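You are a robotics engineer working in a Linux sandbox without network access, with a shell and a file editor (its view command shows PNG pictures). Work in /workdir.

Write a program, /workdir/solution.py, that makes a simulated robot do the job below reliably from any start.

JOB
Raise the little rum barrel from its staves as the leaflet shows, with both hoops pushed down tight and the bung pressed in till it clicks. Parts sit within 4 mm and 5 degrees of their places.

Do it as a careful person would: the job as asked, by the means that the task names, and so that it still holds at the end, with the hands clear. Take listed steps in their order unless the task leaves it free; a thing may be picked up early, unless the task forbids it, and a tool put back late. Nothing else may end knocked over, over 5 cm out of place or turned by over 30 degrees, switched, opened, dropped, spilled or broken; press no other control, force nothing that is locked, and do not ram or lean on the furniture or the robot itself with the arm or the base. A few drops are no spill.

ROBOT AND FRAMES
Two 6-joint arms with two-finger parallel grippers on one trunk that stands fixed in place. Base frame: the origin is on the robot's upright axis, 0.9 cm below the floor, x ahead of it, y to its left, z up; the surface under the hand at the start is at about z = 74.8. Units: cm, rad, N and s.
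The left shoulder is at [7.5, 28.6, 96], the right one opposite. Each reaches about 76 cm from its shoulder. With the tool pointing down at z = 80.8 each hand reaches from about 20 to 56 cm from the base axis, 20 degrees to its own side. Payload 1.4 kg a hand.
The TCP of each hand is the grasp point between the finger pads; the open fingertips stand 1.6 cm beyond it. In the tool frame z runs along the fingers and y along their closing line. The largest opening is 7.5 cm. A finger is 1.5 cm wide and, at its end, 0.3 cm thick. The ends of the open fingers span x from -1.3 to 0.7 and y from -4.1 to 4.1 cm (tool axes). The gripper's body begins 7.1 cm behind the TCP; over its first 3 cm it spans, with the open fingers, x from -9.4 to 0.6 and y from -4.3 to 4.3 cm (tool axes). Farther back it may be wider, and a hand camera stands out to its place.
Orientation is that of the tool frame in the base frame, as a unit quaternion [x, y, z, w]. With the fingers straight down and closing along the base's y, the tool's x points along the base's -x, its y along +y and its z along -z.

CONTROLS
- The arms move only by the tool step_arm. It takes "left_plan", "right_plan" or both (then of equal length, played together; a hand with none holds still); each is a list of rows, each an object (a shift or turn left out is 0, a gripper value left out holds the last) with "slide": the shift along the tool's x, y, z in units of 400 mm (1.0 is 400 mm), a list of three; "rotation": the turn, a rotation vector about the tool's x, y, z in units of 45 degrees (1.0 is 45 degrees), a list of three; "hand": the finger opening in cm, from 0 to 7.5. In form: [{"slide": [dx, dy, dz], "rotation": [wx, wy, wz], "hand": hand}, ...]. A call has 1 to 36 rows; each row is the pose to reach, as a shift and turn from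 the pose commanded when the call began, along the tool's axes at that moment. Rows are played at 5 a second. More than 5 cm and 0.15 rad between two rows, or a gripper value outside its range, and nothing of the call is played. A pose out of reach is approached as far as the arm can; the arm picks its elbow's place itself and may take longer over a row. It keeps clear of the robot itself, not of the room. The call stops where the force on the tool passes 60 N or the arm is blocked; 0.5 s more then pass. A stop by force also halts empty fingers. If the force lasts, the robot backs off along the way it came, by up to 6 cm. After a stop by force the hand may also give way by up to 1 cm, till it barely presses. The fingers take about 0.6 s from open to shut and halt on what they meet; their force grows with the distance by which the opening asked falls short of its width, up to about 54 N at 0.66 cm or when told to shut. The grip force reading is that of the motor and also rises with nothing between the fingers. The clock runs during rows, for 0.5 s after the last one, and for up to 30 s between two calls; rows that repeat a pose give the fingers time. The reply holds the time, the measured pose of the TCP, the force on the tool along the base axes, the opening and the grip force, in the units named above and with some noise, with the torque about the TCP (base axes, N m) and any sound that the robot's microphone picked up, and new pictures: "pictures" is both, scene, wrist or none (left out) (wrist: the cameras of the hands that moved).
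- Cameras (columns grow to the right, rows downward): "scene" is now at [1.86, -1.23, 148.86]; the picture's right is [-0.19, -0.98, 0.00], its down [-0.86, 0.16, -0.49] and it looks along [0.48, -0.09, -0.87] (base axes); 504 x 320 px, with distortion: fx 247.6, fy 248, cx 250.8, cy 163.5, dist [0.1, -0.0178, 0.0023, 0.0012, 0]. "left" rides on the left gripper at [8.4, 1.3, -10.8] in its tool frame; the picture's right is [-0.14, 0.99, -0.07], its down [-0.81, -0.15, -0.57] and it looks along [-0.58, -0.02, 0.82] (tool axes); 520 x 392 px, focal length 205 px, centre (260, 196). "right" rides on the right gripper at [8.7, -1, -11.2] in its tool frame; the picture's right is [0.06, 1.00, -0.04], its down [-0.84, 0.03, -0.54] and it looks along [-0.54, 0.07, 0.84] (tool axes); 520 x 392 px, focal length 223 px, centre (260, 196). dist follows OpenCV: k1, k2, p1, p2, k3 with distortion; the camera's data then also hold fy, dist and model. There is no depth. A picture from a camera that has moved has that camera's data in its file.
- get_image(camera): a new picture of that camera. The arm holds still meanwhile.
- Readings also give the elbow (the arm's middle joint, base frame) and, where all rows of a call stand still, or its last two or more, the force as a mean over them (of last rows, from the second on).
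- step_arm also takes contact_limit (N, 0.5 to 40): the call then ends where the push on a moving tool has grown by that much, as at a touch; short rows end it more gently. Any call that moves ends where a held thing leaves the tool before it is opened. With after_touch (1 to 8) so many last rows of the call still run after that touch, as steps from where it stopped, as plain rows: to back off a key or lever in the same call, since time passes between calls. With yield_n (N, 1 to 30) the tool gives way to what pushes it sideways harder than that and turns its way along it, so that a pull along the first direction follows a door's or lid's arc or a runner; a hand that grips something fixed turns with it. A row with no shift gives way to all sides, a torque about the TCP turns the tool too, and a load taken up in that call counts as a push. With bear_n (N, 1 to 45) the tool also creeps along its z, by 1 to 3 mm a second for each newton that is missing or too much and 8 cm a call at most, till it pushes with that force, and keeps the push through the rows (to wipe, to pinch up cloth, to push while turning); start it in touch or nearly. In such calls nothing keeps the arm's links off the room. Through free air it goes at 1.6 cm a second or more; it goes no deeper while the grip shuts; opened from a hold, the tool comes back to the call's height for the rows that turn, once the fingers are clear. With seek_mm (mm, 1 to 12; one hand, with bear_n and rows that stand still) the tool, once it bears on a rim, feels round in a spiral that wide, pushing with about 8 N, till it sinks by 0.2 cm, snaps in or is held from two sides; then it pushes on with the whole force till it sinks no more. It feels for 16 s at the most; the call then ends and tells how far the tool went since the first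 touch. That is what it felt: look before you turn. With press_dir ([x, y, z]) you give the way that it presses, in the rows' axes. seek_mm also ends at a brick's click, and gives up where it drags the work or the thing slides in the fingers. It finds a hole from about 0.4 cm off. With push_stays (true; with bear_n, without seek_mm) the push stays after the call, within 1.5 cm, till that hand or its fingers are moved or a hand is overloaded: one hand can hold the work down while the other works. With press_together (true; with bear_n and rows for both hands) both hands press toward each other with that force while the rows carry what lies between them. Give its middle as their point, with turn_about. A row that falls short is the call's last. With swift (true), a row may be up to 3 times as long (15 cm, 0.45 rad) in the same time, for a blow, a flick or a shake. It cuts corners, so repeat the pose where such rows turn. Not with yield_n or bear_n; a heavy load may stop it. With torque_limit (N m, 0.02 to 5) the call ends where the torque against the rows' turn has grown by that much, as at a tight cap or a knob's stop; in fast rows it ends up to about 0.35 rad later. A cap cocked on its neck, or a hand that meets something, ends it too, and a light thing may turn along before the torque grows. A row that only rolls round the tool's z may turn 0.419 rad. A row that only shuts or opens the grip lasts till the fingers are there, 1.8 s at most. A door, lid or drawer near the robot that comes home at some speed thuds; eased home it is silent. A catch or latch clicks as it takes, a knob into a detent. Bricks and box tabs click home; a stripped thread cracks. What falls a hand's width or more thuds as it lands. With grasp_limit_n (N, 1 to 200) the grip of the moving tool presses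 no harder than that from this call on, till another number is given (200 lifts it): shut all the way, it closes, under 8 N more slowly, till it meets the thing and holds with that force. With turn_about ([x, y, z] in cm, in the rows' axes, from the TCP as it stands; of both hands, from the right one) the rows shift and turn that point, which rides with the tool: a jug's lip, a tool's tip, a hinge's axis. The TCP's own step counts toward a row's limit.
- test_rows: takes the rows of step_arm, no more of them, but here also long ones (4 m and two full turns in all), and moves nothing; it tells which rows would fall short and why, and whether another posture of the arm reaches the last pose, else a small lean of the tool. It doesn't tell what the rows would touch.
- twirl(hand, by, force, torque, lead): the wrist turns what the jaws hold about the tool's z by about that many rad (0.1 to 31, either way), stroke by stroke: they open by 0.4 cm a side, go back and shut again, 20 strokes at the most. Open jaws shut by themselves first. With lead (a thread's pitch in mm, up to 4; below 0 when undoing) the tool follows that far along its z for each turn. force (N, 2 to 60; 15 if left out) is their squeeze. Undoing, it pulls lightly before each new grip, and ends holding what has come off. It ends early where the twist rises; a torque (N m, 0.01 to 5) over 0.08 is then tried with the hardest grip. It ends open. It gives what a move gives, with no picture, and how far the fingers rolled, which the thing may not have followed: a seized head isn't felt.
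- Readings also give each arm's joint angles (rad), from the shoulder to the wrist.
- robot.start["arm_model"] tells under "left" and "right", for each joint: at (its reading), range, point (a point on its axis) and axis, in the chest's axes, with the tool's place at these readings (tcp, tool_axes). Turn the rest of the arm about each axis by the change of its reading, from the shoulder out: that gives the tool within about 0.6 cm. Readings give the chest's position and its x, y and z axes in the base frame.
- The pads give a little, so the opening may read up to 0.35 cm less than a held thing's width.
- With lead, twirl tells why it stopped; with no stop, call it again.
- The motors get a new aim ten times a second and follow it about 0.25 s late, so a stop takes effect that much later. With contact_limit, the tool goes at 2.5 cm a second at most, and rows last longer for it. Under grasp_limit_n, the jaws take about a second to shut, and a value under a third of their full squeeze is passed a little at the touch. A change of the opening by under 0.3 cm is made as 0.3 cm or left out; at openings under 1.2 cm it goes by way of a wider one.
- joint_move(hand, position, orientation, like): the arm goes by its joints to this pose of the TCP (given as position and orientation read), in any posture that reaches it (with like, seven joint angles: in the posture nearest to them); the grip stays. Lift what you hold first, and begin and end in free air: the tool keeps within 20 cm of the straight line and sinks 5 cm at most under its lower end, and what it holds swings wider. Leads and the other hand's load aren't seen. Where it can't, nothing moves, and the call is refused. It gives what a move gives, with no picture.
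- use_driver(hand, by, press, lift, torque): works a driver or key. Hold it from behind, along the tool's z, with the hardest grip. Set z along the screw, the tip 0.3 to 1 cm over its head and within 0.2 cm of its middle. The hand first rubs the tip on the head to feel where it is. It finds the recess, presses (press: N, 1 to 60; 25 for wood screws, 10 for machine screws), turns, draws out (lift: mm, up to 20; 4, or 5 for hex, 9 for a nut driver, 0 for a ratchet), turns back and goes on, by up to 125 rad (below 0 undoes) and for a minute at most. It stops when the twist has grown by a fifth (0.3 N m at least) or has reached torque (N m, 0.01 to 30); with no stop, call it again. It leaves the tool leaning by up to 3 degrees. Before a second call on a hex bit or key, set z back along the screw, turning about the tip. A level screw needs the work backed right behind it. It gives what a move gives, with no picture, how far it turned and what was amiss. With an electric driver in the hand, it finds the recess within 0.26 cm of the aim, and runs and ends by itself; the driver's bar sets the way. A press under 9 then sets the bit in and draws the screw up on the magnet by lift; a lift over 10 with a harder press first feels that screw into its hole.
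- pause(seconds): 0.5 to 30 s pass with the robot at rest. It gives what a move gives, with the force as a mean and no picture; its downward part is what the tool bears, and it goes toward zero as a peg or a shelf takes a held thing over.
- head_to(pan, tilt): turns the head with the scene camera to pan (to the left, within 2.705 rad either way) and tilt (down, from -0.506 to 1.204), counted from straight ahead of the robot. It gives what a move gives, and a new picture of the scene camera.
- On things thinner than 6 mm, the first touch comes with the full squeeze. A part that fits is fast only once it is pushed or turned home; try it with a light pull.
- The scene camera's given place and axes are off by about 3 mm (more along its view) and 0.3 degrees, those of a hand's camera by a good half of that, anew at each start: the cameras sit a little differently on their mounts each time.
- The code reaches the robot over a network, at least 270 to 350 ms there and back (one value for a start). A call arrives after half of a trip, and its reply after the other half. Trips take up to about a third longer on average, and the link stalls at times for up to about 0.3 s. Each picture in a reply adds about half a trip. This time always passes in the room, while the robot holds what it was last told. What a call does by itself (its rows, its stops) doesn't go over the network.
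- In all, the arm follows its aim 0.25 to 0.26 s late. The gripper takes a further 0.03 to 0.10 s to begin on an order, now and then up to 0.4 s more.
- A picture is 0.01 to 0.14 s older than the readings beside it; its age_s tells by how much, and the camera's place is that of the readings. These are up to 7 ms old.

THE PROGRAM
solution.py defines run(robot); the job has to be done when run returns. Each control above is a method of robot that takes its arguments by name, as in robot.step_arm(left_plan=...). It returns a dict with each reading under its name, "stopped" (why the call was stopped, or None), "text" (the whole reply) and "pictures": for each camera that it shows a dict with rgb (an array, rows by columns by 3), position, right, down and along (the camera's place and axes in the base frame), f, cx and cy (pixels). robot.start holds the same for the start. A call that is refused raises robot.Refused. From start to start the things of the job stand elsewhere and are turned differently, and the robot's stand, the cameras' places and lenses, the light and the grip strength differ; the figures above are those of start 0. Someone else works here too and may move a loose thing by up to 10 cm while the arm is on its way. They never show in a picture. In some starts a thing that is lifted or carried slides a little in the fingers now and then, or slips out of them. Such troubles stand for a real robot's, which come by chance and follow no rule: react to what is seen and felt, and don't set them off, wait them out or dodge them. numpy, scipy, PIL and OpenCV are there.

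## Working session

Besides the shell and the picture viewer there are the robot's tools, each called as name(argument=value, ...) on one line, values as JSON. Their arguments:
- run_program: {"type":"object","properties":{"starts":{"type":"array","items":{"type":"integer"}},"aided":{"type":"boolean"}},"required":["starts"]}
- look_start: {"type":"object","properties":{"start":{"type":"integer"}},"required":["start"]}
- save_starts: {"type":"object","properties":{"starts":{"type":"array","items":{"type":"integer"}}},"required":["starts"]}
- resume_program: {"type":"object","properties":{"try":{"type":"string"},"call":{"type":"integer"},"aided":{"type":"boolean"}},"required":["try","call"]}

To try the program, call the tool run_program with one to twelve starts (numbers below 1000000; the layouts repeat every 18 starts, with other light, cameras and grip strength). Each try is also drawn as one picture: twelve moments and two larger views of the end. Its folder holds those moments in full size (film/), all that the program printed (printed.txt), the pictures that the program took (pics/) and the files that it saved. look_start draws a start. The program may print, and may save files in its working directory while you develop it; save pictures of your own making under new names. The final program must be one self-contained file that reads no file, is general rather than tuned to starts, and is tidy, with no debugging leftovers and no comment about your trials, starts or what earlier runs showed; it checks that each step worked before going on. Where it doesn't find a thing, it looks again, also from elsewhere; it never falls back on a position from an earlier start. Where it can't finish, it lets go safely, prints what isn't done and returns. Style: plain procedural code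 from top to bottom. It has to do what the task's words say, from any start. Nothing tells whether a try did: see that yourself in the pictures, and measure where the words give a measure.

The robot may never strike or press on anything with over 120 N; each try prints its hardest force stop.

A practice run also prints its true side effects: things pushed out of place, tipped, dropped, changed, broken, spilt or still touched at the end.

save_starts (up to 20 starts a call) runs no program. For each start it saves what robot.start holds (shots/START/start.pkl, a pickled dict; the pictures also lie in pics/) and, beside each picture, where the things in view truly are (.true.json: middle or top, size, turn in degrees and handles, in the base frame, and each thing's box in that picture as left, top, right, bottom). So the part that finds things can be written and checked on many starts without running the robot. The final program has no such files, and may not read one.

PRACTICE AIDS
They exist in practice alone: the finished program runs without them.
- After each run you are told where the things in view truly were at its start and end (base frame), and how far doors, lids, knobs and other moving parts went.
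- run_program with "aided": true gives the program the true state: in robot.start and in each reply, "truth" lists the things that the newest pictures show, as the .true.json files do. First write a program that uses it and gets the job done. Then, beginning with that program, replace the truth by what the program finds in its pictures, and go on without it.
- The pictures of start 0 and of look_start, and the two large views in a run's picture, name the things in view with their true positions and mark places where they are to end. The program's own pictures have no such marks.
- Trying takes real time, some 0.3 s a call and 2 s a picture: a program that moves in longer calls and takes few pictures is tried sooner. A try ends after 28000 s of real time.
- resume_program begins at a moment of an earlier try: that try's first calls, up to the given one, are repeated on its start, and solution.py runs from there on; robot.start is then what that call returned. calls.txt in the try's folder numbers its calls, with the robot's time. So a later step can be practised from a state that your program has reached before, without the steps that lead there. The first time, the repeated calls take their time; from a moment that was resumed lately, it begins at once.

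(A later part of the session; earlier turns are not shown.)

```bash
cd /workdir && cat src/5_fitting.py src/6_finding.py
```

```text
# ---------------------------------------------------------------- fitting shapes to the edges in pictures

def turned_faces(view, shape, T, size):
    """A body's faces that are turned to the camera: their outlines in the picture, planes and paints."""
    T = inverse(view["T"]) @ T
    quads, normal = apply(T, size * shape["quads"].reshape(-1, 3)).reshape(-1, 4, 3), shape["normal"] @ T[:3, :3].T
    reach = dot(normal, quads[:, 0] + quads[:, 2]) / 2
    front = (reach < 0) & (quads[..., 2].min(1) > 1)
    return pixels(view, quads[front]), normal[front] / reach[front, None], shape["paint"][front]


def faces_in_view(w, view, things, more=None):
    faces = [turned_faces(view, SHAPES[thing["kind"]], thing["T"], w["size"]) for thing in things]
    return [np.concatenate(column) for column in zip(more or view["other hand"], *faces)]


def first_hits(view, faces, spots):
    """Depth and paint of the nearest face behind each spot of the picture."""
    depth, seen = np.full(len(spots), np.inf), np.full(len(spots), TABLE)
    low, high = faces[0].min(1).astype(np.float32), faces[0].max(1).astype(np.float32)
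    near = np.flatnonzero(((low < spots.max(0, initial=0)) & (high > spots.min(0, initial=9999))).all(1))
    u, v = spots.astype(np.float32).T[..., None]
    spot, face = np.nonzero((u > low[near, 0]) & (u < high[near, 0]) & (v > low[near, 1]) & (v < high[near, 1]))
    outline, plane, paint = (column[near[face]] for column in faces)
    x, y = (outline - spots[spot, None]).T
    inside = np.flatnonzero((x * np.roll(y, -1, 0) <= y * np.roll(x, -1, 0) + 1e-6).all(0))
    distance = 1 / dot(plane[inside], rays(view, spots[spot[inside]]))
    order = np.argsort(-distance)
    depth[spot[inside][order]], seen[spot[inside][order]] = distance[order], paint[inside][order]
    return depth, seen


def edge_matches(w, view, faces, thing, reach):
    """For the points of a thing's edges that the view should show: the picture's edges within reach across them."""
    shape, T = SHAPES[thing["kind"]], inverse(view["T"]) @ thing["T"]
    points = apply(T, w["size"] * shape["edge"])
    facing = dot((shape["normal"] @ T[:3, :3].T)[shape["edge faces"]], points) < 0
    spots = pixels(view, points)
    keep = np.flatnonzero(((facing[0] != facing[1]) | (facing[0] & shape["crease"])) & (points[:, 2] > 2)
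                          & (sample(view["clear"], spots) > 0))
    if len(keep) < 4:
        return None
    along = unit(pixels(view, points[keep] + 0.01 * shape["edge way"][keep] @ T[:3, :3].T) - spots[keep])
    points, spots, across = points[keep], spots[keep], along @ [[0, 1], [-1, 0]]
    depth, paint = (column.reshape(2, -1) for column in first_hits(view, faces, np.r_[spots - 0.3 * across, spots + 0.3 * across]))
    keep = (depth.max(0) > points[:, 2] - 0.25) & (paint < BRASS).all(0)
    if keep.sum() < 4:
        return None
    points, spots, along, across, paint = points[keep], spots[keep], along[keep], across[keep], paint[:, keep]
    sight, eye = points @ view["T"][:3, :3].T, view["T"][:3, 3]
    before_room = (paint == TABLE).any(0) & (inside_table(w, eye + sight * (w["table"] - eye[2]) / np.minimum(sight[:, 2:], -0.01)) < 0)
    steps = np.arange(-reach - 1.5, reach + 1.6, 0.5)
    line = spots[:, None] + steps[:, None] * across[:, None]
    colour = sum(sample(view["smooth"], line + side * along[:, None]) for side in (-1.2, 0, 1.2)) / 3
    sharp = norm(colour[:, 2:] - colour[:, :-2])
    tone = tones(colour) * CONTRAST
    jump = tone[:, 4:] - tone[:, :-4]
    palette = PALETTE * CONTRAST
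    plain = before_room | (paint[0] == paint[1]) | (paint == STEEL).any(0) & (paint != OAK).all(0)
    agree = np.where(plain[:, None], 0.6, np.clip(0.4 + dot(unit(jump), unit(palette[paint[1]] - palette[paint[0]])[:, None]), 0, 1))
    before, here, after = sharp[:, :-2], sharp[:, 1:-1], sharp[:, 2:]
    quality = dot(jump, jump) / (dot(jump, jump) + 0.2 ** 2) * agree * (here > before) * (here >= after)
    quality *= sample(view["clear"], line[:, 2:-2])
    offset = steps[2:-2] + 0.25 * (after - before) / np.maximum(2 * here - before - after, abs(after - before) + 1e-6)
    best = np.argsort(-quality, 1)[:, :4]
    pull = np.c_[across, -dot(across, points[:, :2]) / points[:, 2]] * (view["f"] / points[:, 2:]) @ view["T"][:3, :3].T
    lever = apply(view["T"], points) - thing["T"][:3, 3]
    return {"offset": np.take_along_axis(offset, best, 1), "quality": np.take_along_axis(quality, best, 1),
            "by thing": np.c_[np.cross(lever, pull), pull], "by size": dot(lever, pull),
            "by camera": -np.c_[np.cross(sight, pull), pull], "plain": plain,
            "trust": np.full(len(points), 1 / (2 + len(points) / 25)), "spots": spots}


def joined(matches):
    return {name: np.concatenate([match[name] for match in matches]) for name in matches[0]}


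def best_change(found, slope, stiffness, drift, reach):
    """The change that lays the edge points on the picture's edges, its covariance, and how well each point fits."""
    change = np.zeros(len(drift))
    for blur in np.geomspace(reach / 2.5, max(reach / 6, 0.5), 5):
        miss = found["offset"] - (slope @ change)[:, None]
        chance = found["quality"] * np.exp(-0.5 * (miss / blur / 1.3) ** 2)
        share = chance / (chance.sum(1, keepdims=True) + 0.15) * found["trust"][:, None] / blur ** 2
        doubt = np.linalg.inv(slope.T * share.sum(1) @ slope + stiffness)
        change += doubt @ (slope.T @ dot(share, miss) - stiffness @ (drift + change))
    return change, doubt, chance.max(1)


def support(plain, fits):
    """The share of a thing's edges that the pictures show where they should be; faint edges count less."""
    weight = np.where(plain, 0.25, 1.0)
    return dot(weight, np.minimum(fits / 0.4, 1)) / (weight.sum() + 2)


def settle(w, views, thing, others, reaches, spread):
    """Moves a thing to where its edges fit the views best, and gives their support there."""
    first, share = thing["T"], 0.0
    rest = [faces_in_view(w, view, others) for view in views]
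    for reach in reaches:
        matches = [edge_matches(w, view, faces_in_view(w, view, [thing], faces), thing, reach)
                   for view, faces in zip(views, rest)]
        if not any(matches):
            return 0.0
        found = joined([match for match in matches if match])
        change, _, fits = best_change(found, found["by thing"], np.diag(spread ** -2), difference(thing["T"], first), reach)
        thing["T"], share = nudged(thing["T"], change), support(found["plain"], fits)
    return share


def holder(w, thing):
    return next((hand for hand in HANDS if w["arms"][hand]["held"] is thing), None)


def thing_slopes(w, thing, count):
    """How a thing's pose changes with the world's terms; those of a held thing are its pose in the hand."""
    slopes, hand = np.zeros((6, count)), holder(w, thing)
    slopes[:, thing["terms"]] = np.eye(6)
    if hand:
        arm = w["arms"][hand]
        slopes[:, thing["terms"]] = np.kron(np.eye(2), tool(w, hand)[:3, :3])
        slopes[:, ARM_TERMS[hand]] = jacobian(hand, joints(w, hand), thing["T"][:3, 3]) @ error_terms(w, hand, arm["read"], arm["way"])
    return slopes


def fit_world(w, views, reaches, play, distance):
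    """Corrects the arms' errors, the parts' size and the poses of all things within this distance of the cameras.

    Each thing is left with the number of its edge points in view and with their support."""
    own = len(w["doubt"])
    count = own + 6 * len(views)
    stiffness = np.diag(np.r_[np.zeros(own), np.tile(play, len(views)) ** -2])
    stiffness[:own, :own] = np.linalg.inv(w["doubt"])
    drift = np.zeros(count)
    for reach in reaches:
        matches, slopes, moves = [], [], np.zeros((len(views), 6, count))
        for number, view in enumerate(views):
            moves[number][:, ARM_TERMS[view["hand"]]], moves[number][:, own + 6 * number + np.arange(6)] = camera_slopes(w, view)
            near = [thing for thing in known(w) if thing["kind"] != "leaflet" and in_sight(view, thing, distance)]
            faces = faces_in_view(w, view, near)
            for thing in near:
                match = edge_matches(w, view, faces, thing, reach)
                if match:
                    matches.append(match | {"owner": np.full(len(match["trust"]), thing["terms"][0])})
                    slopes.append(match["by camera"] @ moves[number] + match["by thing"] @ thing_slopes(w, thing, count))
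                    slopes[-1][:, SIZE_TERM] = match["by size"]
        for thing in w["things"]:
            thing["shown"], thing["support"] = 0, 0.0
        if not matches:
            return
        found = joined(matches)
        change, doubt, fits = best_change(found, np.concatenate(slopes), stiffness, drift, reach)
        drift += change
        w["doubt"] = (doubt + doubt.T)[:own, :own] / 2
        w["size"] *= 1 + change[SIZE_TERM]
        for view, move in zip(views, moves):
            view["T"] = nudged(view["T"], move @ change)
        for hand, arm in w["arms"].items():
            arm["errors"] += change[ARM_TERMS[hand]]
            if arm["held"]:
                arm["grip"] = nudged(arm["grip"], change[arm["held"]["terms"]])
        for thing in known(w):
            its = found["owner"] == thing["terms"][0]
            thing["T"] = nudged(thing["T"], change[thing["terms"]])
            thing["shown"], thing["support"] = its.sum(), support(found["plain"][its], fits[its])
        carry_along(w)


def in_sight(view, thing, distance):
    middle, radius = apply(inverse(view["T"]), thing["T"][:3, 3]), SHAPES[thing["kind"]]["radius"]
    return norm(middle) < distance and (abs(middle[:2]) < middle[2] * view["centre"] / view["f"] + 1.5 * radius).all()


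# ---------------------------------------------------------------- finding the things

STAVES = ("oak stave", "tap stave")
KINDS = (["foot", "leaflet"] + ["stave block"] * 2 + ["head"] + ["oak stave"] * 8
         + ["bung block", "wide hoop", "small hoop", "bung"])
ROUND = ("wide hoop", "small hoop", "bung")
YAW_RANGE = {"foot": 0.4, "head": 0.4, "bung block": 0.8, "leaflet": 0.6, "stave block": 1.6} | dict.fromkeys(ROUND, 0.01)
END_FOR_END = spin(EX, np.pi)
BOTH_WAYS = (pose(), END_FOR_END)
CELL = 0.5
IN_SHADE = np.array([STEEL, WALNUT, FELT, FELT, FELT, WALNUT, FELT, PAPER])     # what each paint may look like there
LEVEL, ANY_WAY = np.array([0.01, 0.01, 0.15, 1.2, 1.2, 0.15]), np.array([0.2, 0.2, 0.15, 0.8, 0.8, 0.6])


def known(w, *but):
    return [thing for thing in w["things"] if thing["T"] is not None and not any(thing is other for other in but)]


def loose(w, *kinds):
    return [thing for thing in known(w) if thing["kind"] in kinds and thing["seat"] is None]


def the(w, kind):
    return next(thing for thing in w["things"] if thing["kind"] == kind)


def site_of(w):
    """Where on the table the foot stands, or last stood."""
    foot = the(w, "foot")
    return (foot["was"] if foot["T"] is None else foot["T"])[:2, 3]


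def skin(w, thing):
    return apply(thing["T"], w["size"] * SHAPES[thing["kind"]]["skin"])


def find_table(w, views):
    """Notes the table's tone in each camera, and for each cell of the plan how far inside the table's edge it is."""
    for hand, arm in w["arms"].items():
        seen = [plan_view(view, tones(view["smooth"]), w["table"], 1.0)[plan_view(view, bluish(view), w["table"], 1.0) > 0]
                for view in views if view["hand"] == hand]
        arm["table tone"] = np.median(np.concatenate(seen), 0)
    bare = layer(views, [likeness(w, view)[TABLE] * view["clear"] for view in views], w["table"]) > 0.4
    _, patches, facts, _ = cv2.connectedComponentsWithStats(cv2.morphologyEx(bare.astype(np.uint8), cv2.MORPH_OPEN, np.ones((3, 3))))
    top = np.zeros(bare.shape, np.uint8)
    cv2.fillConvexPoly(top, cv2.convexHull(cv2.findNonZero(np.uint8((patches > 0) & (facts[patches, -1] > 300)))), 1)
    w["inside"] = CELL * (cv2.distanceTransform(top, cv2.DIST_L2, 5) - cv2.distanceTransform(1 - top, cv2.DIST_L2, 5))


def inside_table(w, points):
    return sample(w["inside"] + 99, (points[..., 1::-1] - AREA[0, ::-1]) / CELL) - 99


def layer(views, images, height):
    """The mean, from 0 to 1, of what the views' images show at each cell of the plan at this height."""
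    total, count = sum(plan_view(view, cv2.merge([image, 255 * view["clear"]]), height, CELL).astype(np.float32)
                       for view, image in zip(views, images)).transpose(2, 0, 1)
    return total / (count + 100)


def painted(w, view, things):
    """The paint that each pixel of the view should show."""
    outlines, planes, paints = faces_in_view(w, view, things)
    image = np.full(view["clear"].shape, TABLE, np.uint8)
    for face in np.argsort(dot(planes, rays(view, outlines.mean(1)))):
        cv2.fillConvexPoly(image, np.round(outlines[face]).astype(np.int32), int(paints[face]))
    return image


def unexplained(w, view, things, covered):
    """The view's likeness to each paint and, as a last layer, the pixels that these things don't account for.

    Where they may be covered, they account only for the pixels that have their colour."""
    like, paint = likeness(w, view), painted(w, view, things)
    done = paint != TABLE
    if covered:
        done &= (np.take_along_axis(like, np.minimum(paint, PAPER)[None], 0)[0] > 60) | (paint > PAPER)
    free = view["clear"] > cv2.morphologyEx(np.uint8(done), cv2.MORPH_CLOSE, np.ones((5, 5)))
    return np.r_[np.where(free, like, np.minimum(like, 70) * view["clear"]), free[None]]


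def probes(w, kind, turn, count):
    """Points on the side of a thing that is up when it is turned so, with their normals, paints and weights."""
    shape = SHAPES[kind]
    normal, paint = shape["normal"][shape["skin face"]], shape["paint"][shape["skin face"]]
    usable = (paint < BRASS) & (True if turn is None else (normal @ turn[2] > 0.1) & (shape["skin"] @ turn[2] < 8.5))
    paints = np.unique(paint[usable])
    picks = [w["dice"].choice(np.flatnonzero(usable & (paint == one)), count // len(paints)) for one in paints]
    weight = np.concatenate([np.full(len(pick), np.sqrt(np.sum(usable & (paint == one)))) for one, pick in zip(paints, picks)])
    picks = np.concatenate(picks)
    return w["size"] * shape["skin"][picks], normal[picks], paint[picks], weight / weight.sum()


def attitudes(kind):
    """The ways in which such a thing may lie: its turn, and how far above the table."""
    if kind in STAVES:
        return [(spin(EY, np.pi / 2 + pitch) @ spin(EZ, roll), lift) for roll in (0, -0.6, 0.6, -1.2, 1.2, -1.9, 1.9, np.pi)
                for pitch, lift in ((0, 0), (0, 1.5), (0, 3), (0.2, 0), (0.2, 1.5), (0.4, 0))]
    if kind.endswith("block"):
        return [(pose(), 0), (spin(EY, np.pi / 2), 0), (spin(EY, np.pi), 0)]
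    return [(pose(), 0)] + [(spin(EY, tilt), 0) for tilt in (1.11, np.pi / 2) if kind == "bung"]


def rough_places(w, views, images, kind, count):
    """The poses on the table at which the colours in all views agree best with such a thing."""
    paints = [paint for paint in np.unique(SHAPES[kind]["paint"]) if paint < BRASS]
    heights = np.arange(0, 8.5, 0.75)
    volume = np.pad([[layer(views, [image[paint] for image in images], w["table"] + height) for height in heights]
                     for paint in paints], ((0, 0), (0, 0), (60, 60), (60, 60)))
    steps = np.array(volume.strides) // volume.itemsize
    likely = cv2.dilate(volume.max((0, 1))[60:-60, 60:-60], np.ones([27 if kind in HOOPS else 17] * 2)) > 0.4
    cells = np.argwhere(likely & (w["inside"] > (-6 if kind == "leaflet" else 2.5)))
    cells = cells[(cells % (1 if kind in ROUND else 2) == 0).all(1)]
    best, poses = np.zeros(len(cells)), np.zeros((len(cells), 4, 4))
    for attitude, lift in attitudes(kind):
        body = apply(attitude, w["size"] * SHAPES[kind]["skin"])
        points, _, paint, weight = probes(w, kind, attitude[:3, :3], 120 if kind == "leaflet" else 36)
        points = apply(attitude, points)
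        beside = np.repeat(points, 8, 0) + 2 * unit(w["dice"].normal(size=(8 * len(points), 3)) * [1, 1, 0])
        beside = w["dice"].choice(beside[cKDTree(body[:, :2]).query(beside[:, :2])[0] > 0.6], len(points) // 2)
        points, weight = np.r_[points, beside], np.r_[weight, np.full(len(beside), -0.6 / len(beside))]
        paint = np.searchsorted(paints, np.r_[paint, np.full(len(beside), paint[weight.argmax()])])
        most = YAW_RANGE.get(kind, 3.14) if attitude[2, 2] ** 2 > 0.9 else 3.14
        for yaw in np.arange(-most, most, np.pi / 18):
            T = shift(0, 0, lift - body[:, 2].min()) @ spin(EZ, yaw)
            x, y, z = np.round(apply(T, points) / [CELL, CELL, heights[1]]).astype(int).T
            score = volume.ravel()[((cells + 60) @ steps[2:])[:, None] + np.c_[paint, z.clip(0, len(heights) - 1), x, y] @ steps] @ weight.astype(np.float32)
            poses[score > best], best = T @ attitude, np.maximum(score, best)
    poses[:, :3, 3] += np.c_[AREA[0] + CELL * cells, np.full(len(cells), w["table"])]
    return list(poses[peaks(cells, best, 0.15, count)])


def peaks(cells, scores, least, count):
    chosen = []
    while len(chosen) < count and scores.max(initial=0) > least:
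        chosen.append(scores.argmax())
        scores = scores * (norm(cells - cells[chosen[-1]]) * CELL > 3)
    return chosen


def standing_places(w, views, images):
    """Poses of staves that seem to stand on end."""
    wood = [image[[OAK, CHAR, WALNUT, FELT]].max(0) for image in images]
    tall = np.mean([cv2.dilate(layer(views, wood, w["table"] + height), np.ones((2, 2))) for height in (4, 7, 10, 13)], 0)
    cells, probe, places = np.argwhere(w["inside"] > 2), probes(w, "oak stave", None, 160), []
    for cell in cells[peaks(cells, (tall - 0.5 * cv2.blur(tall, (21, 21)))[w["inside"] > 2], 0.42, 3)]:
        yaw, out, aside = grid(np.arange(0, 6.2, 0.3), [-0.3, 0.5, 1.3], [-1, 0, 1])
        poses = shift(*AREA[0] + CELL * cell, w["table"] + 8.2) @ spin(EZ, yaw) @ shift(out, aside)
        scores = colour_scores(w, views, images, "oak stave", poses, probe)
        places += [poses[scores.argmax()]] if scores.max() > 0.3 else []
    slot, yaw = grid(BLOCK_SLOTS, [-np.pi / 2, np.pi / 2])
    slots = {"stave block": shift(0, w["size"] * slot) @ spin(EZ, yaw) @ shift(*w["size"] * np.array([1.31, 0, 7])) @ spin(EY, 0.03),
             "foot": stave_seat(w, np.arange(0, 8, 0.5 if the(w, "foot")["seat"] is None else 1), lean=0.02)}
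    for poses in [thing["T"] @ slots[thing["kind"]] for thing in known(w) if thing["kind"] in slots and thing["T"][2, 2] > 0.9]:
        places += list(poses[colour_scores(w, views, images, "oak stave", poses, probe) > 0.3])
    return places


def colour_scores(w, views, images, kind, poses, probe):
    """For each pose, from 0 to 1: how well the pictures show the thing's paints there, and other ones around it."""
    shape, turns = SHAPES[kind], poses[:, :3, :3].transpose(0, 2, 1)
    points, normals, paint, weight = probe
    rim = np.linspace(0, len(shape["edge"]) - 1, 100).astype(int)
    rim_normals = shape["normal"][shape["edge faces"][:, rim]]
    points = apply(poses, np.r_[points, w["size"] * shape["edge"][rim] + 0.5 * unit(rim_normals.sum(0))]).astype(np.float32)
    normals, rim_normals = (normals @ turns).astype(np.float32), (rim_normals[:, None] @ turns).astype(np.float32)
    paint = np.r_[paint, shape["paint"][shape["edge faces"][0, rim]]]
    shaded = np.where(np.pad(normals[..., 2] < 0.45, ((0, 0), (0, 100))), IN_SHADE[paint], paint)
    sums = np.array([[0], [0.05], [1], [2]]) + np.zeros(len(poses))
    for view, image in zip(views, images):
        sight = points - view["T"][:3, 3].astype(np.float32)
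        u, v = np.moveaxis(np.clip(pixels(view, sight @ view["T"][:3, :3].astype(np.float32)) + 0.5, 0,
                                   np.array(image.shape[:0:-1]) - 1).astype(int), -1, 0)
        like, clear = np.maximum(image[paint, v, u], image[shaded, v, u]) / np.float32(255), image[-1, v, u]
        shown = np.maximum(-dot(unit(sight[:, :-100]), normals), 0) * np.maximum(clear[:, :-100], 0.15)
        outline = np.not_equal(*(dot(rim_normals, sight[:, -100:]) < 0)) * clear[:, -100:]
        sums += [shown * np.where(clear, like, 0.3)[:, :-100] @ weight, shown @ weight, dot(outline, like[:, -100:]), outline.sum(1)]
    return sums[0] / sums[1] * (1 - 0.7 * sums[2] / sums[3])


def search_colours(w, views, images, thing, spread):
    """Moves a thing, by about this spread, to where its colours fit best. Gives that score."""
    probe = probes(w, thing["kind"], None, 160)
    middle, scatter = np.zeros(6), np.eye(6)
    for _ in range(8):
        tries = w["dice"].multivariate_normal(middle, scatter, 80)
        poses = pose(spin(tries[:, :3] * spread[:3])[:, :3, :3] @ thing["T"][:3, :3], thing["T"][:3, 3] + tries[:, 3:] * spread[3:])
        scores = colour_scores(w, views, images, thing["kind"], poses, probe)
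        good = tries[np.argsort(0.002 * dot(tries, tries) - scores)[:12]]
        middle, scatter = good.mean(0), 0.8 * (good - middle).T @ (good - middle) / len(good) + 0.1 * scatter
    thing["T"] = nudged(thing["T"], middle * spread)
    return scores.max()


def views_of(views, point, count):
    """The numbers of the views that show this place best."""
    around = point + 4 * np.transpose(grid([-1, 0, 1], [-1, 0, 1], [0]))
    merit = np.array([sample(view["clear"], pixels(view, apply(inverse(view["T"]), around))).mean()
                      / norm(view["T"][:3, 3] - point) for view in views])
    return [k for k in np.argsort(-merit)[:count] if merit[k] >= 0.3 * merit.max()]


def overlap(w, thing, other):
    """The share of a thing's skin that lies on the other's."""
    return np.mean(cKDTree(skin(w, other)).query(skin(w, thing)[::5], distance_upper_bound=0.5)[0] < 0.5)


def floating(w, thing, others):
    """Whether a thing would lie neither well on the table nor on or near any of the others."""
    own = skin(w, thing)[::5]
    return (inside_table(w, thing["T"][:3, 3]) < 2.5 and thing["kind"] != "leaflet"
            or own[:, 2].min() > w["table"] + 1.5 and all(cdist(own, skin(w, other)[::3]).min() > 1 for other in others))


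def try_place(w, views, images, kind, T, others, spread):
    """Fits such a thing from this rough pose on. Its merit tells how well colours and edges bear it out."""
    guess = {"kind": kind, "T": T}
    chosen = views_of(views, T[:3, 3], 7)
    views, images = [views[k] for k in chosen], [images[k] for k in chosen]
    guess["colour"] = search_colours(w, views, images, guess, spread)
    others = [other for other in others if norm(other["T"][:3, 3] - T[:3, 3]) < 25]
    guess["support"] = settle(w, views, guess, others, (16, 10, 5) if kind == "leaflet" else (8, 5, 3, 2), spread)
    guess["merit"] = (guess["colour"] + 2 * guess["support"]) / 3 + 0.2 * (kind == "leaflet")
    return guess


def find_things(w, views, kinds, keenness=0):
    """Looks in these views for such things whose place is not known; the keener, the more places it tries."""
    for kind in dict.fromkeys(kinds):
        lost = [thing for thing in w["things"] if thing["T"] is None and thing["kind"] == kind]
        if not lost:
            continue
        images = [unexplained(w, view, known(w), kind != "bung") for view in views]
        for image in images if keenness else ():
            image[OAK:-1] = np.maximum(image[OAK:-1], (255 - image[TABLE]) // 4 * (1 + keenness) * image[-1])
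        places = rough_places(w, views, images, kind, len(lost) + 3 + 5 * keenness)
        if kind in STAVES:
            places = standing_places(w, views, images) + places
        if kind in SEAT_HEIGHTS and the(w, "foot")["T"] is not None and "was" in lost[0]:
            poses = on_the_way_down(w, kind, 5 if kind == "wide hoop" else 1.6, lost[0]["was"])
            places += list(poses[np.argsort(-colour_scores(w, views, images, kind, poses, probes(w, kind, None, 160)))[:4]])
        if kind == "leaflet":
            places = [T @ pose(np.eye(3) * scale / w["size"]) for T in places[:2] for scale in (1.0, 1.05, 1.1)]
        places += [thing["was"] @ shift(*step * (EZ if kind in STAVES else EY)) for thing in lost if "was" in thing
                   for step in (0, -2.5, 2.5)]
        guesses = []
        for T in places:
            if kind == "leaflet" or sum(guess["merit"] > 0.72 for guess in guesses) < len(lost):
                guess = try_place(w, views, images, kind, T, known(w), LEVEL if T[2, 2] > 0.9 and T[2, 3] < w["table"] + 5 or kind not in PARTS else ANY_WAY)
                twins = [other for other in guesses + known(w) if overlap(w, guess, other) > 0.3]
                if all(guess["merit"] > twin.get("merit", np.inf) for twin in twins):
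                    guesses = [other for other in guesses if not any(other is twin for twin in twins)] + [guess]
        for guess in guesses:
            guess["merit"] -= 0.3 * floating(w, guess, known(w) + [other for other in guesses if other is not guess and other["merit"] > 0.5])
        guesses.sort(key=lambda guess: -guess["merit"])
        w["dbg"].append((kind, [(g["colour"], g["support"], g.get("margin", 0)) for g in guesses]))  # DEV
        for thing, guess in zip(lost, guesses):
            if guess["merit"] > 0.6 - 0.05 * keenness:
                thing["T"] = guess["T"]
                forget(w, thing["terms"], [0.02] * 3 + [0.3] * 3)


def end_signs(w, views, thing):
    """By how much a stave fits the views better as it is believed to be than end for end."""
    views = [views[k] for k in views_of(views, thing["T"][:3, 3], 7)]
    others = [other for other in known(w, thing) if norm(other["T"][:3, 3] - thing["T"][:3, 3]) < 25]
    same, turned = (settle(w, views, {"kind": "oak stave", "T": thing["T"] @ turn}, others, (4, 2, 2), ANY_WAY / 3) for turn in BOTH_WAYS)
    return same - turned


def put(w, thing, T, spread):
    """Believes the thing to be at this pose, give or take the spread."""
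    thing["T"], hand = T, holder(w, thing)
    forget(w, thing["terms"], spread)
    if hand:
        w["arms"][hand]["grip"] = inverse(tool(w, hand)) @ T


def lose(thing):
    thing.update(was=thing["T"], T=None, seat=None, sought=0, missed=[], ends=0, tap=np.zeros(2), kind=thing["kind"].replace("tap", "oak"))


def tap_signs(w, views, things):
    """For each of these staves, both ways round: how often the views show brass where its tap would be, less how often none."""
    points = np.concatenate([apply(thing["T"] @ turn, w["size"] * TAP_POINTS) for thing in things for turn in BOTH_WAYS])
    plain = [thing | {"kind": thing["kind"].replace("tap", "oak")} for thing in known(w)]
    signs = -10.0 * (points[:, 2] < w["table"] - 0.6) * (inside_table(w, points) > 0)
    for view in views:
        ahead, eye = apply(inverse(view["T"]), points), view["T"][:3, 3]
        spots = pixels(view, ahead)
        depth, _ = first_hits(view, faces_in_view(w, view, plain), spots)
        behind = eye + (points - eye) * (w["table"] - eye[2]) / np.minimum(points[:, 2:] - eye[2], -0.01)
        paint, tone = painted(w, view, plain), tones(view["smooth"]) - w["arms"][view["hand"]]["table tone"]
        bare, oak = (sample(cv2.erode(np.uint8(paint == one), np.ones((7, 7))), spots) for one in (TABLE, OAK))
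        warmth = sample(cv2.dilate(tone @ np.float32([0, 0.4, 1]), np.ones((3, 3))), spots)
        glints = sample(cv2.morphologyEx(tone[..., 0], cv2.MORPH_GRADIENT, np.ones((5, 5))), spots)
        brass = np.where(oak, np.minimum(2 * glints - 0.5, 0.5), np.clip(5 * (warmth - 0.3), -1, bare * (inside_table(w, behind) > 2)))
        signs += sample(view["clear"], spots) * (depth > ahead[:, 2]) * (ahead[:, 2] > 2) * brass
    return signs.reshape(len(things), 2, -1).mean(2)


def study_staves(w, views, things):
    """Adds what the views tell about which way round these staves are and which has the tap. Tells whether a belief changed."""
    changed, things = False, [thing for thing in things if thing["kind"] in STAVES]
    for thing, signs in zip(things, tap_signs(w, views, things) if things else ()):
        thing["tap"] = thing["tap"] + signs
        thing["ends"] += end_signs(w, views, thing) + 0.1 * signs.clip(0, 2) @ [1, -1]
        if thing["ends"] < 0:
            put(w, thing, thing["T"] @ END_FOR_END, ANY_WAY / 4)
            thing["ends"], thing["tap"], changed = -thing["ends"], thing["tap"][::-1], True
    staves = [thing for thing in known(w) if thing["kind"] in STAVES]
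    for thing in staves:
        kind = STAVES[bool(thing is max(staves, key=lambda one: one["tap"][0]) and (thing["tap"][0] > -1 or len(staves) == 8))]
        thing["kind"], changed = kind, changed or kind != thing["kind"]
    say("  study", *["%s %d %.1f/%.1f" % (t["kind"][0], 100 * t["ends"], *t["tap"]) for t in things]) if DEV.get("live") else 0  # DEV
    return changed


def take_stock(w, views):
    """Checks the things against these views, and finds those that are missing or have been moved."""
    for keenness in range(4):
        fit_world(w, views, (4, 2), PLAY, 60)
        for thing in known(w, the(w, "leaflet")):
            least = 0.35 if thing["seat"] is not None else 0.5 if thing["kind"] in HOOPS else 0.73
            if keenness < 2 and thing["support"] < least and thing["shown"] > 40 and not holder(w, thing):
                lose(thing)
        if keenness == 3 or len(known(w)) == len(KINDS):
            break
        find_things(w, views, KINDS, keenness)
    study_staves(w, views, loose(w, *STAVES))


def find_size(w, views):
    """Finds the size that the parts come in, from the staves."""
    find_things(w, views, ["oak stave"])
    forget(w, [SIZE_TERM], 0.05)
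    fit_world(w, views, (8, 6, 4, 3), PLAY / 3, 45)
    for thing in known(w):
        lose(thing)
```

```bash
cd /workdir && sed -n 252,263p src/8_taking.py; sed -n 1,110p src/3_calibration.py; cat dev/ld.py; cat dev/ed.py; cat dev/st.sh; cat dev/r1.py; cat build.sh
```

```text
def inspect(w, thing, *eyes):
    """Finds how a held thing sits in the hand."""
    study_staves(w, relocate(w, thing, slipped(w, thing), *eyes), [thing])


def lift(w, hand, height):
    """Raises the tool, and draws it in where the arm is too short for that."""
    start = tool(w, hand)
    inward = unit((arm_root(hand) - start[:3, 3]) * [1, 1, 0])
    poses = shift(*np.transpose(height * (EZ + np.arange(0, 1, 0.1)[:, None] * inward))) @ start
    glide(w, hand, poses[np.minimum(postures(w, hand, poses)[1], 0.02).argmax()])
    check_hold(w, hand)


# ---------------------------------------------------------------- where the arms truly are

LAG = np.array([4, 12, 9, 8, 8, 6]) / 1000        # how far friction keeps each joint short of its command
STIFFNESS = np.array([8000, 8000, 8000, 1000, 1000, 1000])      # of the joints, in N cm per rad
PLAY = np.array([1.5, 2, 2, 3, 3, 3]) / 1000      # spread of each joint about the arm's error model
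# The error model's terms, their usual values and their spread: per joint an offset, a gain, sag, backlash under
# gravity, backlash by the way it last moved and its play at this moment; then the turn and shift of the arm's root,
# and those of the camera on its bracket.
USUAL_ERRORS = np.ravel([[0, 7, 0, 0, 0, 0], [0, 4, 1, 2, 0, 0], [0, 3, 3, 12, 20, 0], [0, 0, 0, 2, 1, 0], [-2.7] + [-0.3] * 5,
                         [0] * 6, [0, -16, 0, 0, 0, 0], [0] * 6]) / 1000
ERROR_SPREAD = np.r_[0.01, 0.01, 0.012, 0.05, 0.04, 0.05, [0.003] * 6, [0.005] * 6, [0.002] * 6, 0.001, [0.0005] * 5, PLAY,
                     0.006, 0.008, 0.002, [0.3] * 3, [0.004] * 3, [0.12] * 3]
PLAY_TERMS = np.arange(30, 36)
ARM_TERMS = {"left": np.arange(0, 48), "right": np.arange(48, 96)}      # places in the world's covariance
SIZE_TERM = 96
HAND_LENGTH = 23.5        # the readings make up for what the wrist's offset does over this length,
MOST_MADE_UP = 0.155      # as far as that takes no more than this of any joint
ROUGH_TABLE = 74.8
AREA = np.array([[8.0, -75.0], [88.0, 75.0]])     # where things are looked for


def read_pose(reply, hand):
    return pose(Rotation.from_quat(reply[hand + "_orientation"]).as_matrix(), reply[hand + "_position"])


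def read_camera(picture):
    left, _, right = np.linalg.svd(np.c_[picture["right"], picture["down"], picture["along"]])
    return pose(left @ right, picture["position"])


def new_world(robot):
    """All that the program believes about the arms and the things, with one covariance over all of it."""
    things = [{"kind": kind, "T": None, "terms": SIZE_TERM + 1 + 6 * number + np.arange(6), "seat": None, "sought": 0,
               "missed": [], "ends": 0, "tap": np.zeros(2)} for number, kind in enumerate(KINDS)]
    w = {"robot": robot, "things": things, "size": 1.0, "arms": {}, "grips": {}, "gathered": 0, "clicked": False, "dice": np.random.default_rng(0),
         "doubt": np.diag(np.r_[ERROR_SPREAD, ERROR_SPREAD, 0.008, np.ones(6 * len(things))] ** 2)}
    for hand in HANDS:
        T = read_pose(robot.start, hand)
        w["arms"][hand] = {"command": T, "adrift": True, "read": joints_for(hand, T), "way": np.zeros(6), "held": None,
                           "mount": inverse(T) @ read_camera(robot.start["pictures"][hand]),
                           "errors": USUAL_ERRORS.copy(), "push": np.zeros(3), "trim": np.zeros(3)}
    note_readings(w, robot.start)
    return w


def forget(w, terms, spread, kept=0.0):
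    w["doubt"][terms] *= kept
    w["doubt"][:, terms] *= kept
    w["doubt"][terms, terms] += np.square(spread)


def note_readings(w, reply):
    w["clicked"] |= bool(re.search("heard.*(snap|click)", reply["text"]))
    for hand, arm in w["arms"].items():
        if hand + "_opening" in reply:
            q, arm["opening"] = joints_for(hand, read_pose(reply, hand)), max(reply[hand + "_opening"], 0.0)
        elif hand in reply["pictures"]:
            q = joints_for(hand, read_camera(reply["pictures"][hand]) @ inverse(arm["mount"]))
        else:
            continue
        kept = np.exp(-norm(q - arm["read"]) / 0.5 - min(norm(q - arm["read"]) / 0.1, 0.15))
        forget(w, ARM_TERMS[hand][PLAY_TERMS], PLAY * np.sqrt(1.02 - kept ** 2), kept)
        arm["errors"][PLAY_TERMS] *= kept
        arm["way"] = np.clip(arm["way"] + (q - arm["read"]) / 0.003, -1, 1)
        arm["read"] = q
    carry_along(w)


def carry_along(w):
    for hand, arm in w["arms"].items():
        if arm["held"]:
            arm["held"]["T"] = tool(w, hand) @ arm["grip"]


def root_shift(w, hand):
    errors = w["arms"][hand]["errors"]
    return errors[-9:-6] + HAND_LENGTH * errors[3] * EX


def error_terms(w, hand, q, way):
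    """The matrix that gives the joints' errors in this posture from the terms of the error model."""
    T, points, axes = arm_frames(hand, q)
    weights = [(1, 15.0, (points[1] + points[2]) / 2), (2, 10.0, (points[2] + points[3]) / 2),
               (3, 4.5, (points[3] + points[4]) / 2 - 2 * SIDE[hand] * axes[4]),
               (4, 4.0, points[4] + 2 * T[:3, 2]), (5, 6.0, apply(T, [-3.5, 0, -9]))]
    torque = sum((np.arange(6) <= link) * dot(np.cross(centre - points, -weight * EZ), axes)
                 for link, weight, centre in weights) / 100
    rigid = np.linalg.inv(np.r_[axes.T, np.cross(axes, points[0] - points).T])
    rigid[:, 3:] /= max(1, abs(rigid[:, 3:] @ root_shift(w, hand)).max() / MOST_MADE_UP)
    return np.hstack([np.eye(6) + HAND_LENGTH * rigid * (np.arange(6) == 3), np.diag(q - [0.4, 0.4, 1.4, 1.0, 1.57, 0]),
                      np.diag(torque / [1, 6, 4, 1.5, 1.5, 1]), np.diag(np.tanh(torque / 0.05)), np.diag(way), np.eye(6),
                      rigid, np.zeros((6, 6))])


def joint_errors(w, hand, q, way=None):
    """What has to be added to the joint readings q."""
    arm = w["arms"][hand]
    return error_terms(w, hand, q, arm["way"] if way is None else way) @ arm["errors"]


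def joints(w, hand):
    return w["arms"][hand]["read"] + joint_errors(w, hand, w["arms"][hand]["read"])


def tool(w, hand):
    return tool_pose(hand, joints(w, hand))


import glob,pickle,sys,time,types
for _f in sorted(glob.glob('/workdir/src/*.py'))+['/workdir/dev/hooks.py']: exec(compile(open(_f).read(),_f,'exec'))
np.set_printoptions(precision=2,suppress=True,linewidth=170)
def load(D):
    st,log=pickle.load(open(f'/workdir/runs/{D}/log.pkl','rb'))
    w=new_world(types.SimpleNamespace(start=st)); views=[]; th={}
    for l in log:
        note_readings(w,l['r'])
        if l['r'].get('pictures'):
            views.append(new_view(w,l['h'],l['r']['pictures'][l['h']]))
            for t in l['r']['truth']: th[t['name'],tuple(t['centre'])]=t
    return w,views,list(th.values())
SS=[0,1,2,5,8,9,11,12,13,14,16,17]
def overlay(w,view,things,sc=3,crop=None,reach=2):
    im=cv2.resize(view['rgb'][...,::-1],None,fx=sc,fy=sc,interpolation=cv2.INTER_CUBIC); F=faces_in_view(w,view,things)
    for t in things:
        m=edge_matches(w,view,F,t,reach)
        if m:
            ok=(m['quality']*(abs(m['offset'])<1)).max(1)>.15
            for p,o in zip(m['spots'],ok): cv2.circle(im,tuple(np.round(((p+.5)*sc-.5)*4).astype(int)),4,(0,255,0) if o else (255,0,255),-1,cv2.LINE_8,2)
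    if crop is not None:
        c=pixels(view,apply(inverse(view['T']),crop[0]))*sc; im=cv2.getRectSubPix(im,crop[1],tuple(np.round(c)+.5))
    return im
def sheet(ims,cols,name='/workdir/pics/m.png'):
    h=max(i.shape[0] for i in ims);w_=max(i.shape[1] for i in ims)
    M=np.zeros((h*((len(ims)+cols-1)//cols),w_*cols,3),np.uint8)
    for k,i in enumerate(ims): M[h*(k//cols):h*(k//cols)+i.shape[0],w_*(k%cols):w_*(k%cols)+i.shape[1]]=i
    cv2.imwrite(name,M)
KIND={'barrel foot':'foot','barrel head':'head','barrel bung':'bung'}
def from_truth(w,t):
    k=KIND.get(t['name'],t['name']); c=np.array(t['centre']); y=np.radians(t['yaw']); s=w['size']
    if k=='leaflet': return []
    if k.endswith('stave'):
        return [dict(kind=k,T=shift(*c)@spin(EZ,y+np.pi/2+f)@spin(EY,np.pi/2)@spin(EZ,r)@shift(0.6*s-(1.75*s if k[0]=='t' else 0))) for f in (0,np.pi) for r in ([0] if k[0]=='o' else [np.pi])]
    if k in ('foot','head','bung','wide hoop','small hoop'): c[2]=t['foot_top_z'][0]
    return [dict(kind=k,T=shift(*c)@spin(EZ,y))]
def topview(w,sc=3.2,name=''):
    im=np.full((int(66*sc),int(120*sc),3),40,np.uint8); P=lambda p:np.round(np.stack([(60-p[...,1])*sc,(78-p[...,0])*sc],-1)*4).astype(np.int32)
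    yy,xx=np.mgrid[:im.shape[0],:im.shape[1]]; im[inside_table(w,np.stack([78-yy/sc,60-xx/sc],-1))>0]=(150,120,90)
    col=[(0,0,0),(60,130,200),(20,30,60),(60,60,60),(30,60,110),(150,210,230),(30,30,30),(240,240,240),(0,255,255)]
    Q=[(q[:,2].mean(),q,p) for t in known(w) for q,p in zip(apply(t['T'],w['size']*SHAPES[t['kind']]['quads']),SHAPES[t['kind']]['paint'])]
    for _,q,p in sorted(Q,key=lambda a:a[0]): cv2.fillConvexPoly(im,P(q),col[p],cv2.LINE_AA,2)
    cv2.rectangle(im,P(np.array([30,12])),P(np.array([45,-12])),(0,255,0),1,8,2); cv2.putText(im,name,(3,16),0,.6,(0,255,255)); return im
import glob,re
def sub(old,new,count=1):
    hits=[f for f in glob.glob('/workdir/src/*.py') if old in open(f).read()]
    assert len(hits)==1 and (count==0 or open(hits[0]).read().count(old)==count),(old[:60],hits,[open(h).read().count(old) for h in hits])
    s=open(hits[0]).read(); open(hits[0],'w').write(s.replace(old,new))
def fn(name,new):
    """replace a whole function"""
    for f in glob.glob('/workdir/src/*.py'):
        s=open(f).read(); m=re.search(r'^def %s\(.*?(?=\n\n\n|\n?\Z)'%name,s,re.S|re.M)
        if m:
            s=s[:m.start()]+new.strip('\n')+s[m.end():]
            open(f,'w').write(s if new.strip() else s.replace('\n\n\n\n\n\n','\n\n\n').rstrip('\n')+'\n'); return
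    assert 0,name
# st.sh run_start from to: condensed story
awk -v a=${2:-0} -v b=${3:-99999} '$1>=a && $1<=b' /workdir/runs/$1/log.txt | grep -E 'TROUBLE|step |shove|site|set down|slide|take |stock|wiggle|pass ' | sed -E "s/real .*//; s/ costs \[[^]]*\]//; s/ [0-9]+ \['attempt', / [/; s/', '/ /g; s/ +/ /g; s/pass (left|right) \[[^]]*\]/pass \1/; s/leaf:0 //; s/oak :/o/g" | cut -c1-${4:-170}
RESUME = None
MOST_TROUBLES = 4
def run(robot):
    w = dev_world(robot, RESUME)
    try:
        if not RESUME: get_bearings(w)
        build(w)
        say('LEFT', [s[0] for s in steps_left(w)])
        if not steps_left(w):
            for hand in HANDS: attempt(w, withdraw, hand)
        snap(w, 'end')
    except Exception:
        say(traceback.format_exc())
#!/bin/sh
# build.sh [final] [extra dev file]
cd /workdir
if [ "$1" = final ]; then cat src/*.py | grep -v '# DEV' > solution.py
else cat src/*.py dev/hooks.py $1 > solution.py; fi
python3 -m py_compile solution.py
```

```bash
cd /workdir && cp -r src src_bak040 && cat dev/hooks.py && sh dev/st.sh 040_start37 0 9999 200 | head -60
```

```text
# ---- development hooks
import pickle, time, sys, traceback, glob
DEV = dict(n=0, t0=time.time(), log=None, truth=[], clock=0)
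np.set_printoptions(precision=2, suppress=True, linewidth=200)
def say(*a):
    if DEV['log'] is None: DEV['log'] = open('log.txt', 'w', buffering=1) if DEV.get('live') else sys.stdout
    print(DEV['n'], *[('%.2f' % x if isinstance(x, (float, np.floating)) else np.array(x) if isinstance(x, list) and x and isinstance(x[0], (float, np.floating)) else x) for x in a], file=DEV['log'])
class Counting:
    def __init__(self, robot): self._r = robot
    def __getattr__(self, k):
        v = getattr(self._r, k)
        if k in ('start', 'Refused'): return v
        def call(**kw):
            r = v(**kw)
            DEV['n'] += 1
            DEV['clock'] = r.get('clock', DEV['clock'])
            if r.get('pictures') and r.get('truth'): DEV['truth'] = r['truth']
            return r
        return call
def dev_reply(w, hand, reply):
    arm = w['arms'][hand]
    extra = [l for l in reply['text'].split('\n') if l.strip() and not l.startswith(('left_', 'right_', 'left joints', 'right joints', 'chest', 'head', 'clock'))]
    extra = [l for l in extra if 'played' not in l or reply['stopped']]
    err = 1000 * (arm['read'] - arm['aim']) if 'aim' in arm else np.zeros(6)
    if DEV.get('live'):
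        with open('moves.pkl', 'ab') as f: pickle.dump(dict(n=DEV['n'], hand=hand, cmd=DEV.get('cmd'), aim=arm.get('aim'), read=arm['read'], F=reply[hand + '_wrist_force'], M=reply[hand + '_ft_torque'], held=arm['held'] and arm['held']['kind'], grip=arm.get('grip'), stopped=reply['stopped']), f)
    say('     .', hand[0], tool(w, hand)[:3, 3], 'op', arm['opening'], 'F', np.round(reply[hand + '_wrist_force']).astype(int), 'e', np.round(err).astype(int), *extra)
def dev_overlay(w, view, sc=2):
    things = [t for t in known(w) if t['kind'] != 'leaflet' and in_sight(view, t, 60)]
    im = cv2.resize(view['rgb'][..., ::-1], None, fx=sc, fy=sc, interpolation=cv2.INTER_CUBIC); F = faces_in_view(w, view, things)
    for t in things:
        m = edge_matches(w, view, F, t, 2)
        if m:
            ok = (m['quality'] * (abs(m['offset']) < 1)).max(1) > .15
            for p, o in zip(m['spots'], ok): cv2.circle(im, tuple(np.round(((p + .5) * sc - .5) * 4).astype(int)), 4, (0, 255, 0) if o else (255, 0, 255), -1, cv2.LINE_8, 2)
    return im
def dev_look(w, views):
    if DEV.get('live'):
        os.makedirs('looks', exist_ok=True)
        pickle.dump(dict(size=w['size'], table=w['table'], inside=w['inside'].astype(np.float16), things=w['things'], arms=w['arms'], truth=DEV['truth'], doubt=w['doubt'].astype(np.float32),
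                         views=[{k: v[k] for k in ('hand', 'f', 'centre', 'T', 'read', 'way', 'terms', 'call')} for v in views]), open('looks/%d.pkl' % DEV['n'], 'wb'))
    eye = views[0]['T'][:3, 3]
    near = sorted([t for t in known(w) if t.get('shown', 0) > 20], key=lambda t: norm(t['T'][:3, 3] - eye) - 99 * bool(holder(w, t)) - 10 * (t['kind'] == 'foot'))[:5]
    say('    look', ''.join(v['hand'][0] for v in views), ' '.join('%s%s %d/%d' % ('*' * bool(holder(w, t)), t['kind'][:4], 100 * t['support'], t['shown']) for t in near))
def snap(w, tag):
    say('SNAP', tag, 'real %d s, clock %d, cpu %d, size %.3f' % (time.time() - DEV['t0'], DEV['clock'], time.process_time(), w['size']))
    if DEV.get('live'): pickle.dump({k: v for k, v in w.items() if k not in ('robot', 'grips')}, open('snap%d.pkl' % DEV['n'], 'wb'))
def dev_world(robot, resume=None):
    DEV['live'] = True
    robot = Counting(robot)
    if resume:
        w = pickle.load(open(glob.glob('/workdir/runs/%s*/snap%d.pkl' % resume)[0], 'rb')); w['robot'] = robot; DEV['n'] = resume[1]
    else: w = new_world(robot)
    w['dbg'] = []; w['grips'] = {}
    w.setdefault('gathered', 0); w.setdefault('clicked', False)
    for a in w['arms'].values(): a.setdefault('trim', np.zeros(3))
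    for t in w['things']: t.setdefault('missed', []); t.setdefault('ends', 0); t.setdefault('tap', np.array([5.0 * (t['kind'] == 'tap stave'), 0]))
    if not resume: pickle.dump((robot.start, robot.start.get('truth')), open('start.pkl', 'wb'))
    return w
TOP = GROOVE_HEIGHT + 2 * STAVE_END
def rel(w, kind):
    T = inverse(the(w, 'foot')['T']) @ the(w, kind)['T']
    say('REL', kind, T[:3, 3], 'z/size %.2f' % (T[2, 3] / w['size']), 'tilt', np.degrees(T[:2, 2]), 'sup %.2f' % the(w, kind)['support'])
def leans(w):
    F = the(w, 'foot')['T']
    say('LEANS', np.array([np.degrees(difference(inverse(F @ stave_seat(w, t['seat'])) @ t['T'], pose())[:2]) for t in sorted([t for t in w['things'] if t['kind'] in STAVES and t['seat'] is not None], key=lambda t: t['seat'])]).T.round(1).tolist())
38 stock foot:83 stav:95 stav:91 head:95 o91 o93 o93 o96 o85 o87 o75 tap :95 bung:93 wide:84 smal:80 bung:56
38 SNAP step foot 
38 site [47.62 -2.63] []
38 take oak stave [61. -7.92 75.22] right grip [-1.09 0. -5.87] [0.88 0. 0.48] 7.09
48 set down oak stave [ 55.44 -45.01 75.16]
60 shove oak stave [60.36 12.43 76.5 ] to [60.17 4.43 76.5 ] left 12.72 True
131 stock foot:79 stav:91 stav:95 head:95 o91 o93 o95 o92 o93 o98 o87 tap :95 bung:89 wide:83 smal:76 bung:87
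131 take oak stave [61.13 6.69 76.44] left grip [0.05 0. 2.04] [-0.88 0. -0.48] 7.09
143 set down oak stave [52.07 47.88 76.44]
188 slide foot [47.61 -2.7 ] [47.61 -2.7 ] 1.30 right 0.96
205 TROUBLE the foot's rivets were not to be seen ['ready_foot find_rivets']
205 SNAP step foot 
205 site [47.54 -2.7 ] []
236 SNAP step stave 1 
238 take tap stave [32.14 29.26 76.88] right grip [-0.72 0.16 -5.89] [0.15 0.7 0.7 ] 3.24
249 pass right [-1.09 0.56 6.95] [ 0.18 -0.5 -0.85]
331 SNAP step stave 2 
337 take oak stave [ 43.85 -20.94 78.51] right grip [-0.6 0. -5.68] [1. 0. 0.] 7.09
347 pass right [-1.06 0.63 6.81] [ 0.15 -0.69 -0.71]
362 TROUBLE the left hand stayed 1.6 cm off its aim ['raise_stave bring fetch pass_on steer']
362 SNAP step stave 2 
368 pass right [-1.06 0.63 6.81] [ 0.15 -0.69 -0.71]
441 wiggle 1.15
449 SNAP step stave 3 
454 take oak stave [52.26 47.96 76.49] left grip [0.17 0. 0.46] [-0.97 0. -0.25] 7.09
464 pass left [-1.1 0.51 7.02] [ 0.19 -0.39 -0.9 ]
528 SNAP step stave 4 
533 take oak stave [ 25.98 -13.22 75.21] right grip [-1.1 0. -4.99] [1. 0. 0.] 7.09
545 pass right [-1.07 -0.6 6.89] [ 0.17 0.6 -0.78]
622 wiggle 1.27
625 wiggle 0.48
633 SNAP step stave 5 
638 take oak stave [34.33 9.29 75.17] left grip [-1.1 0. -5.53] [1. 0. 0.] 7.09
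648 pass left [-1.07 -0.6 6.89] [ 0.17 0.6 -0.78]
710 SNAP step stave 6 
715 take oak stave [43.19 31.32 75.21] left grip [-1.43 -0.21 -5.09] [0.98 0.2 0. ] 7.09
725 pass left [-1.1 -0.51 7.02] [ 0.19 0.39 -0.9 ]
740 TROUBLE the right arm was stopped: stopped in row 2 (left hand): the held thing left the tool; the commanded pose is now the measured one ['raise_stave bring fetch pass_on close_on set_fingers pla
740 SNAP step stave 6 
745 TROUBLE the oak stave slipped out of the left hand ['recover withdraw park travel check_hold']
745 SNAP step stave 6 
794 stock foot:79 stav:86 stav:94 head:92 o67 oLOST oLOST o79 oLOST o88 oLOST tap :34 bung:86 wide:83 smal:73 bung:91
794 SNAP step stave 2 
875 stock foot:56 stav:89 stav:83 head:92 o40 o40 oLOST o83 oLOST o90 oLOST tap :45 bung:90 wide:76 smal:81 bung:91
875 SNAP step stave 3 
875 take oak stave [ 59.08 -32.75 75.23] right grip [-1.22 0. -5.68] [0.97 0. 0.25] 7.09
887 pass right [-0.08 0.11 -0.45] [ 0. -0.98 0.2 ]
912 pass left [-1.1 0.51 7.02] [ 0.19 -0.39 -0.9 ]
940 TROUBLE the foot is not where it was thought to be ['raise_stave bring take_posts confirm']
940 SNAP step foot 
987 stock foot:68 stav:99 stav:92 head:95 tap :0 o0 o0 o0 o83 o71 o56 oLOST bung:96 wide:82 smal:87 bung:0
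987 pass right [ 0.21 0. -2. ] [-1. 0. 0.]
1005 set down oak stave [42.36 39.27 76.44]
1019 site [45. -6.] ['oak stave oak stave']
1019 take oak stave [54.05 0.61 85.7 ] right grip [ 0.4 0. -0.34] [-0.96 0. -0.3 ] 7.09
1031 set down oak stave [ 29.88 -17.62 76.44]
1045 site [45. -6.] ['oak stave']
1045 take oak stave [50.34 10.22 85.4 ] left grip [0.39 0. 1.23] [-0.96 0. -0.3 ] 7.09
1057 set down oak stave [34.01 13.73 76.44]
1070 site [44. 5.] []
```

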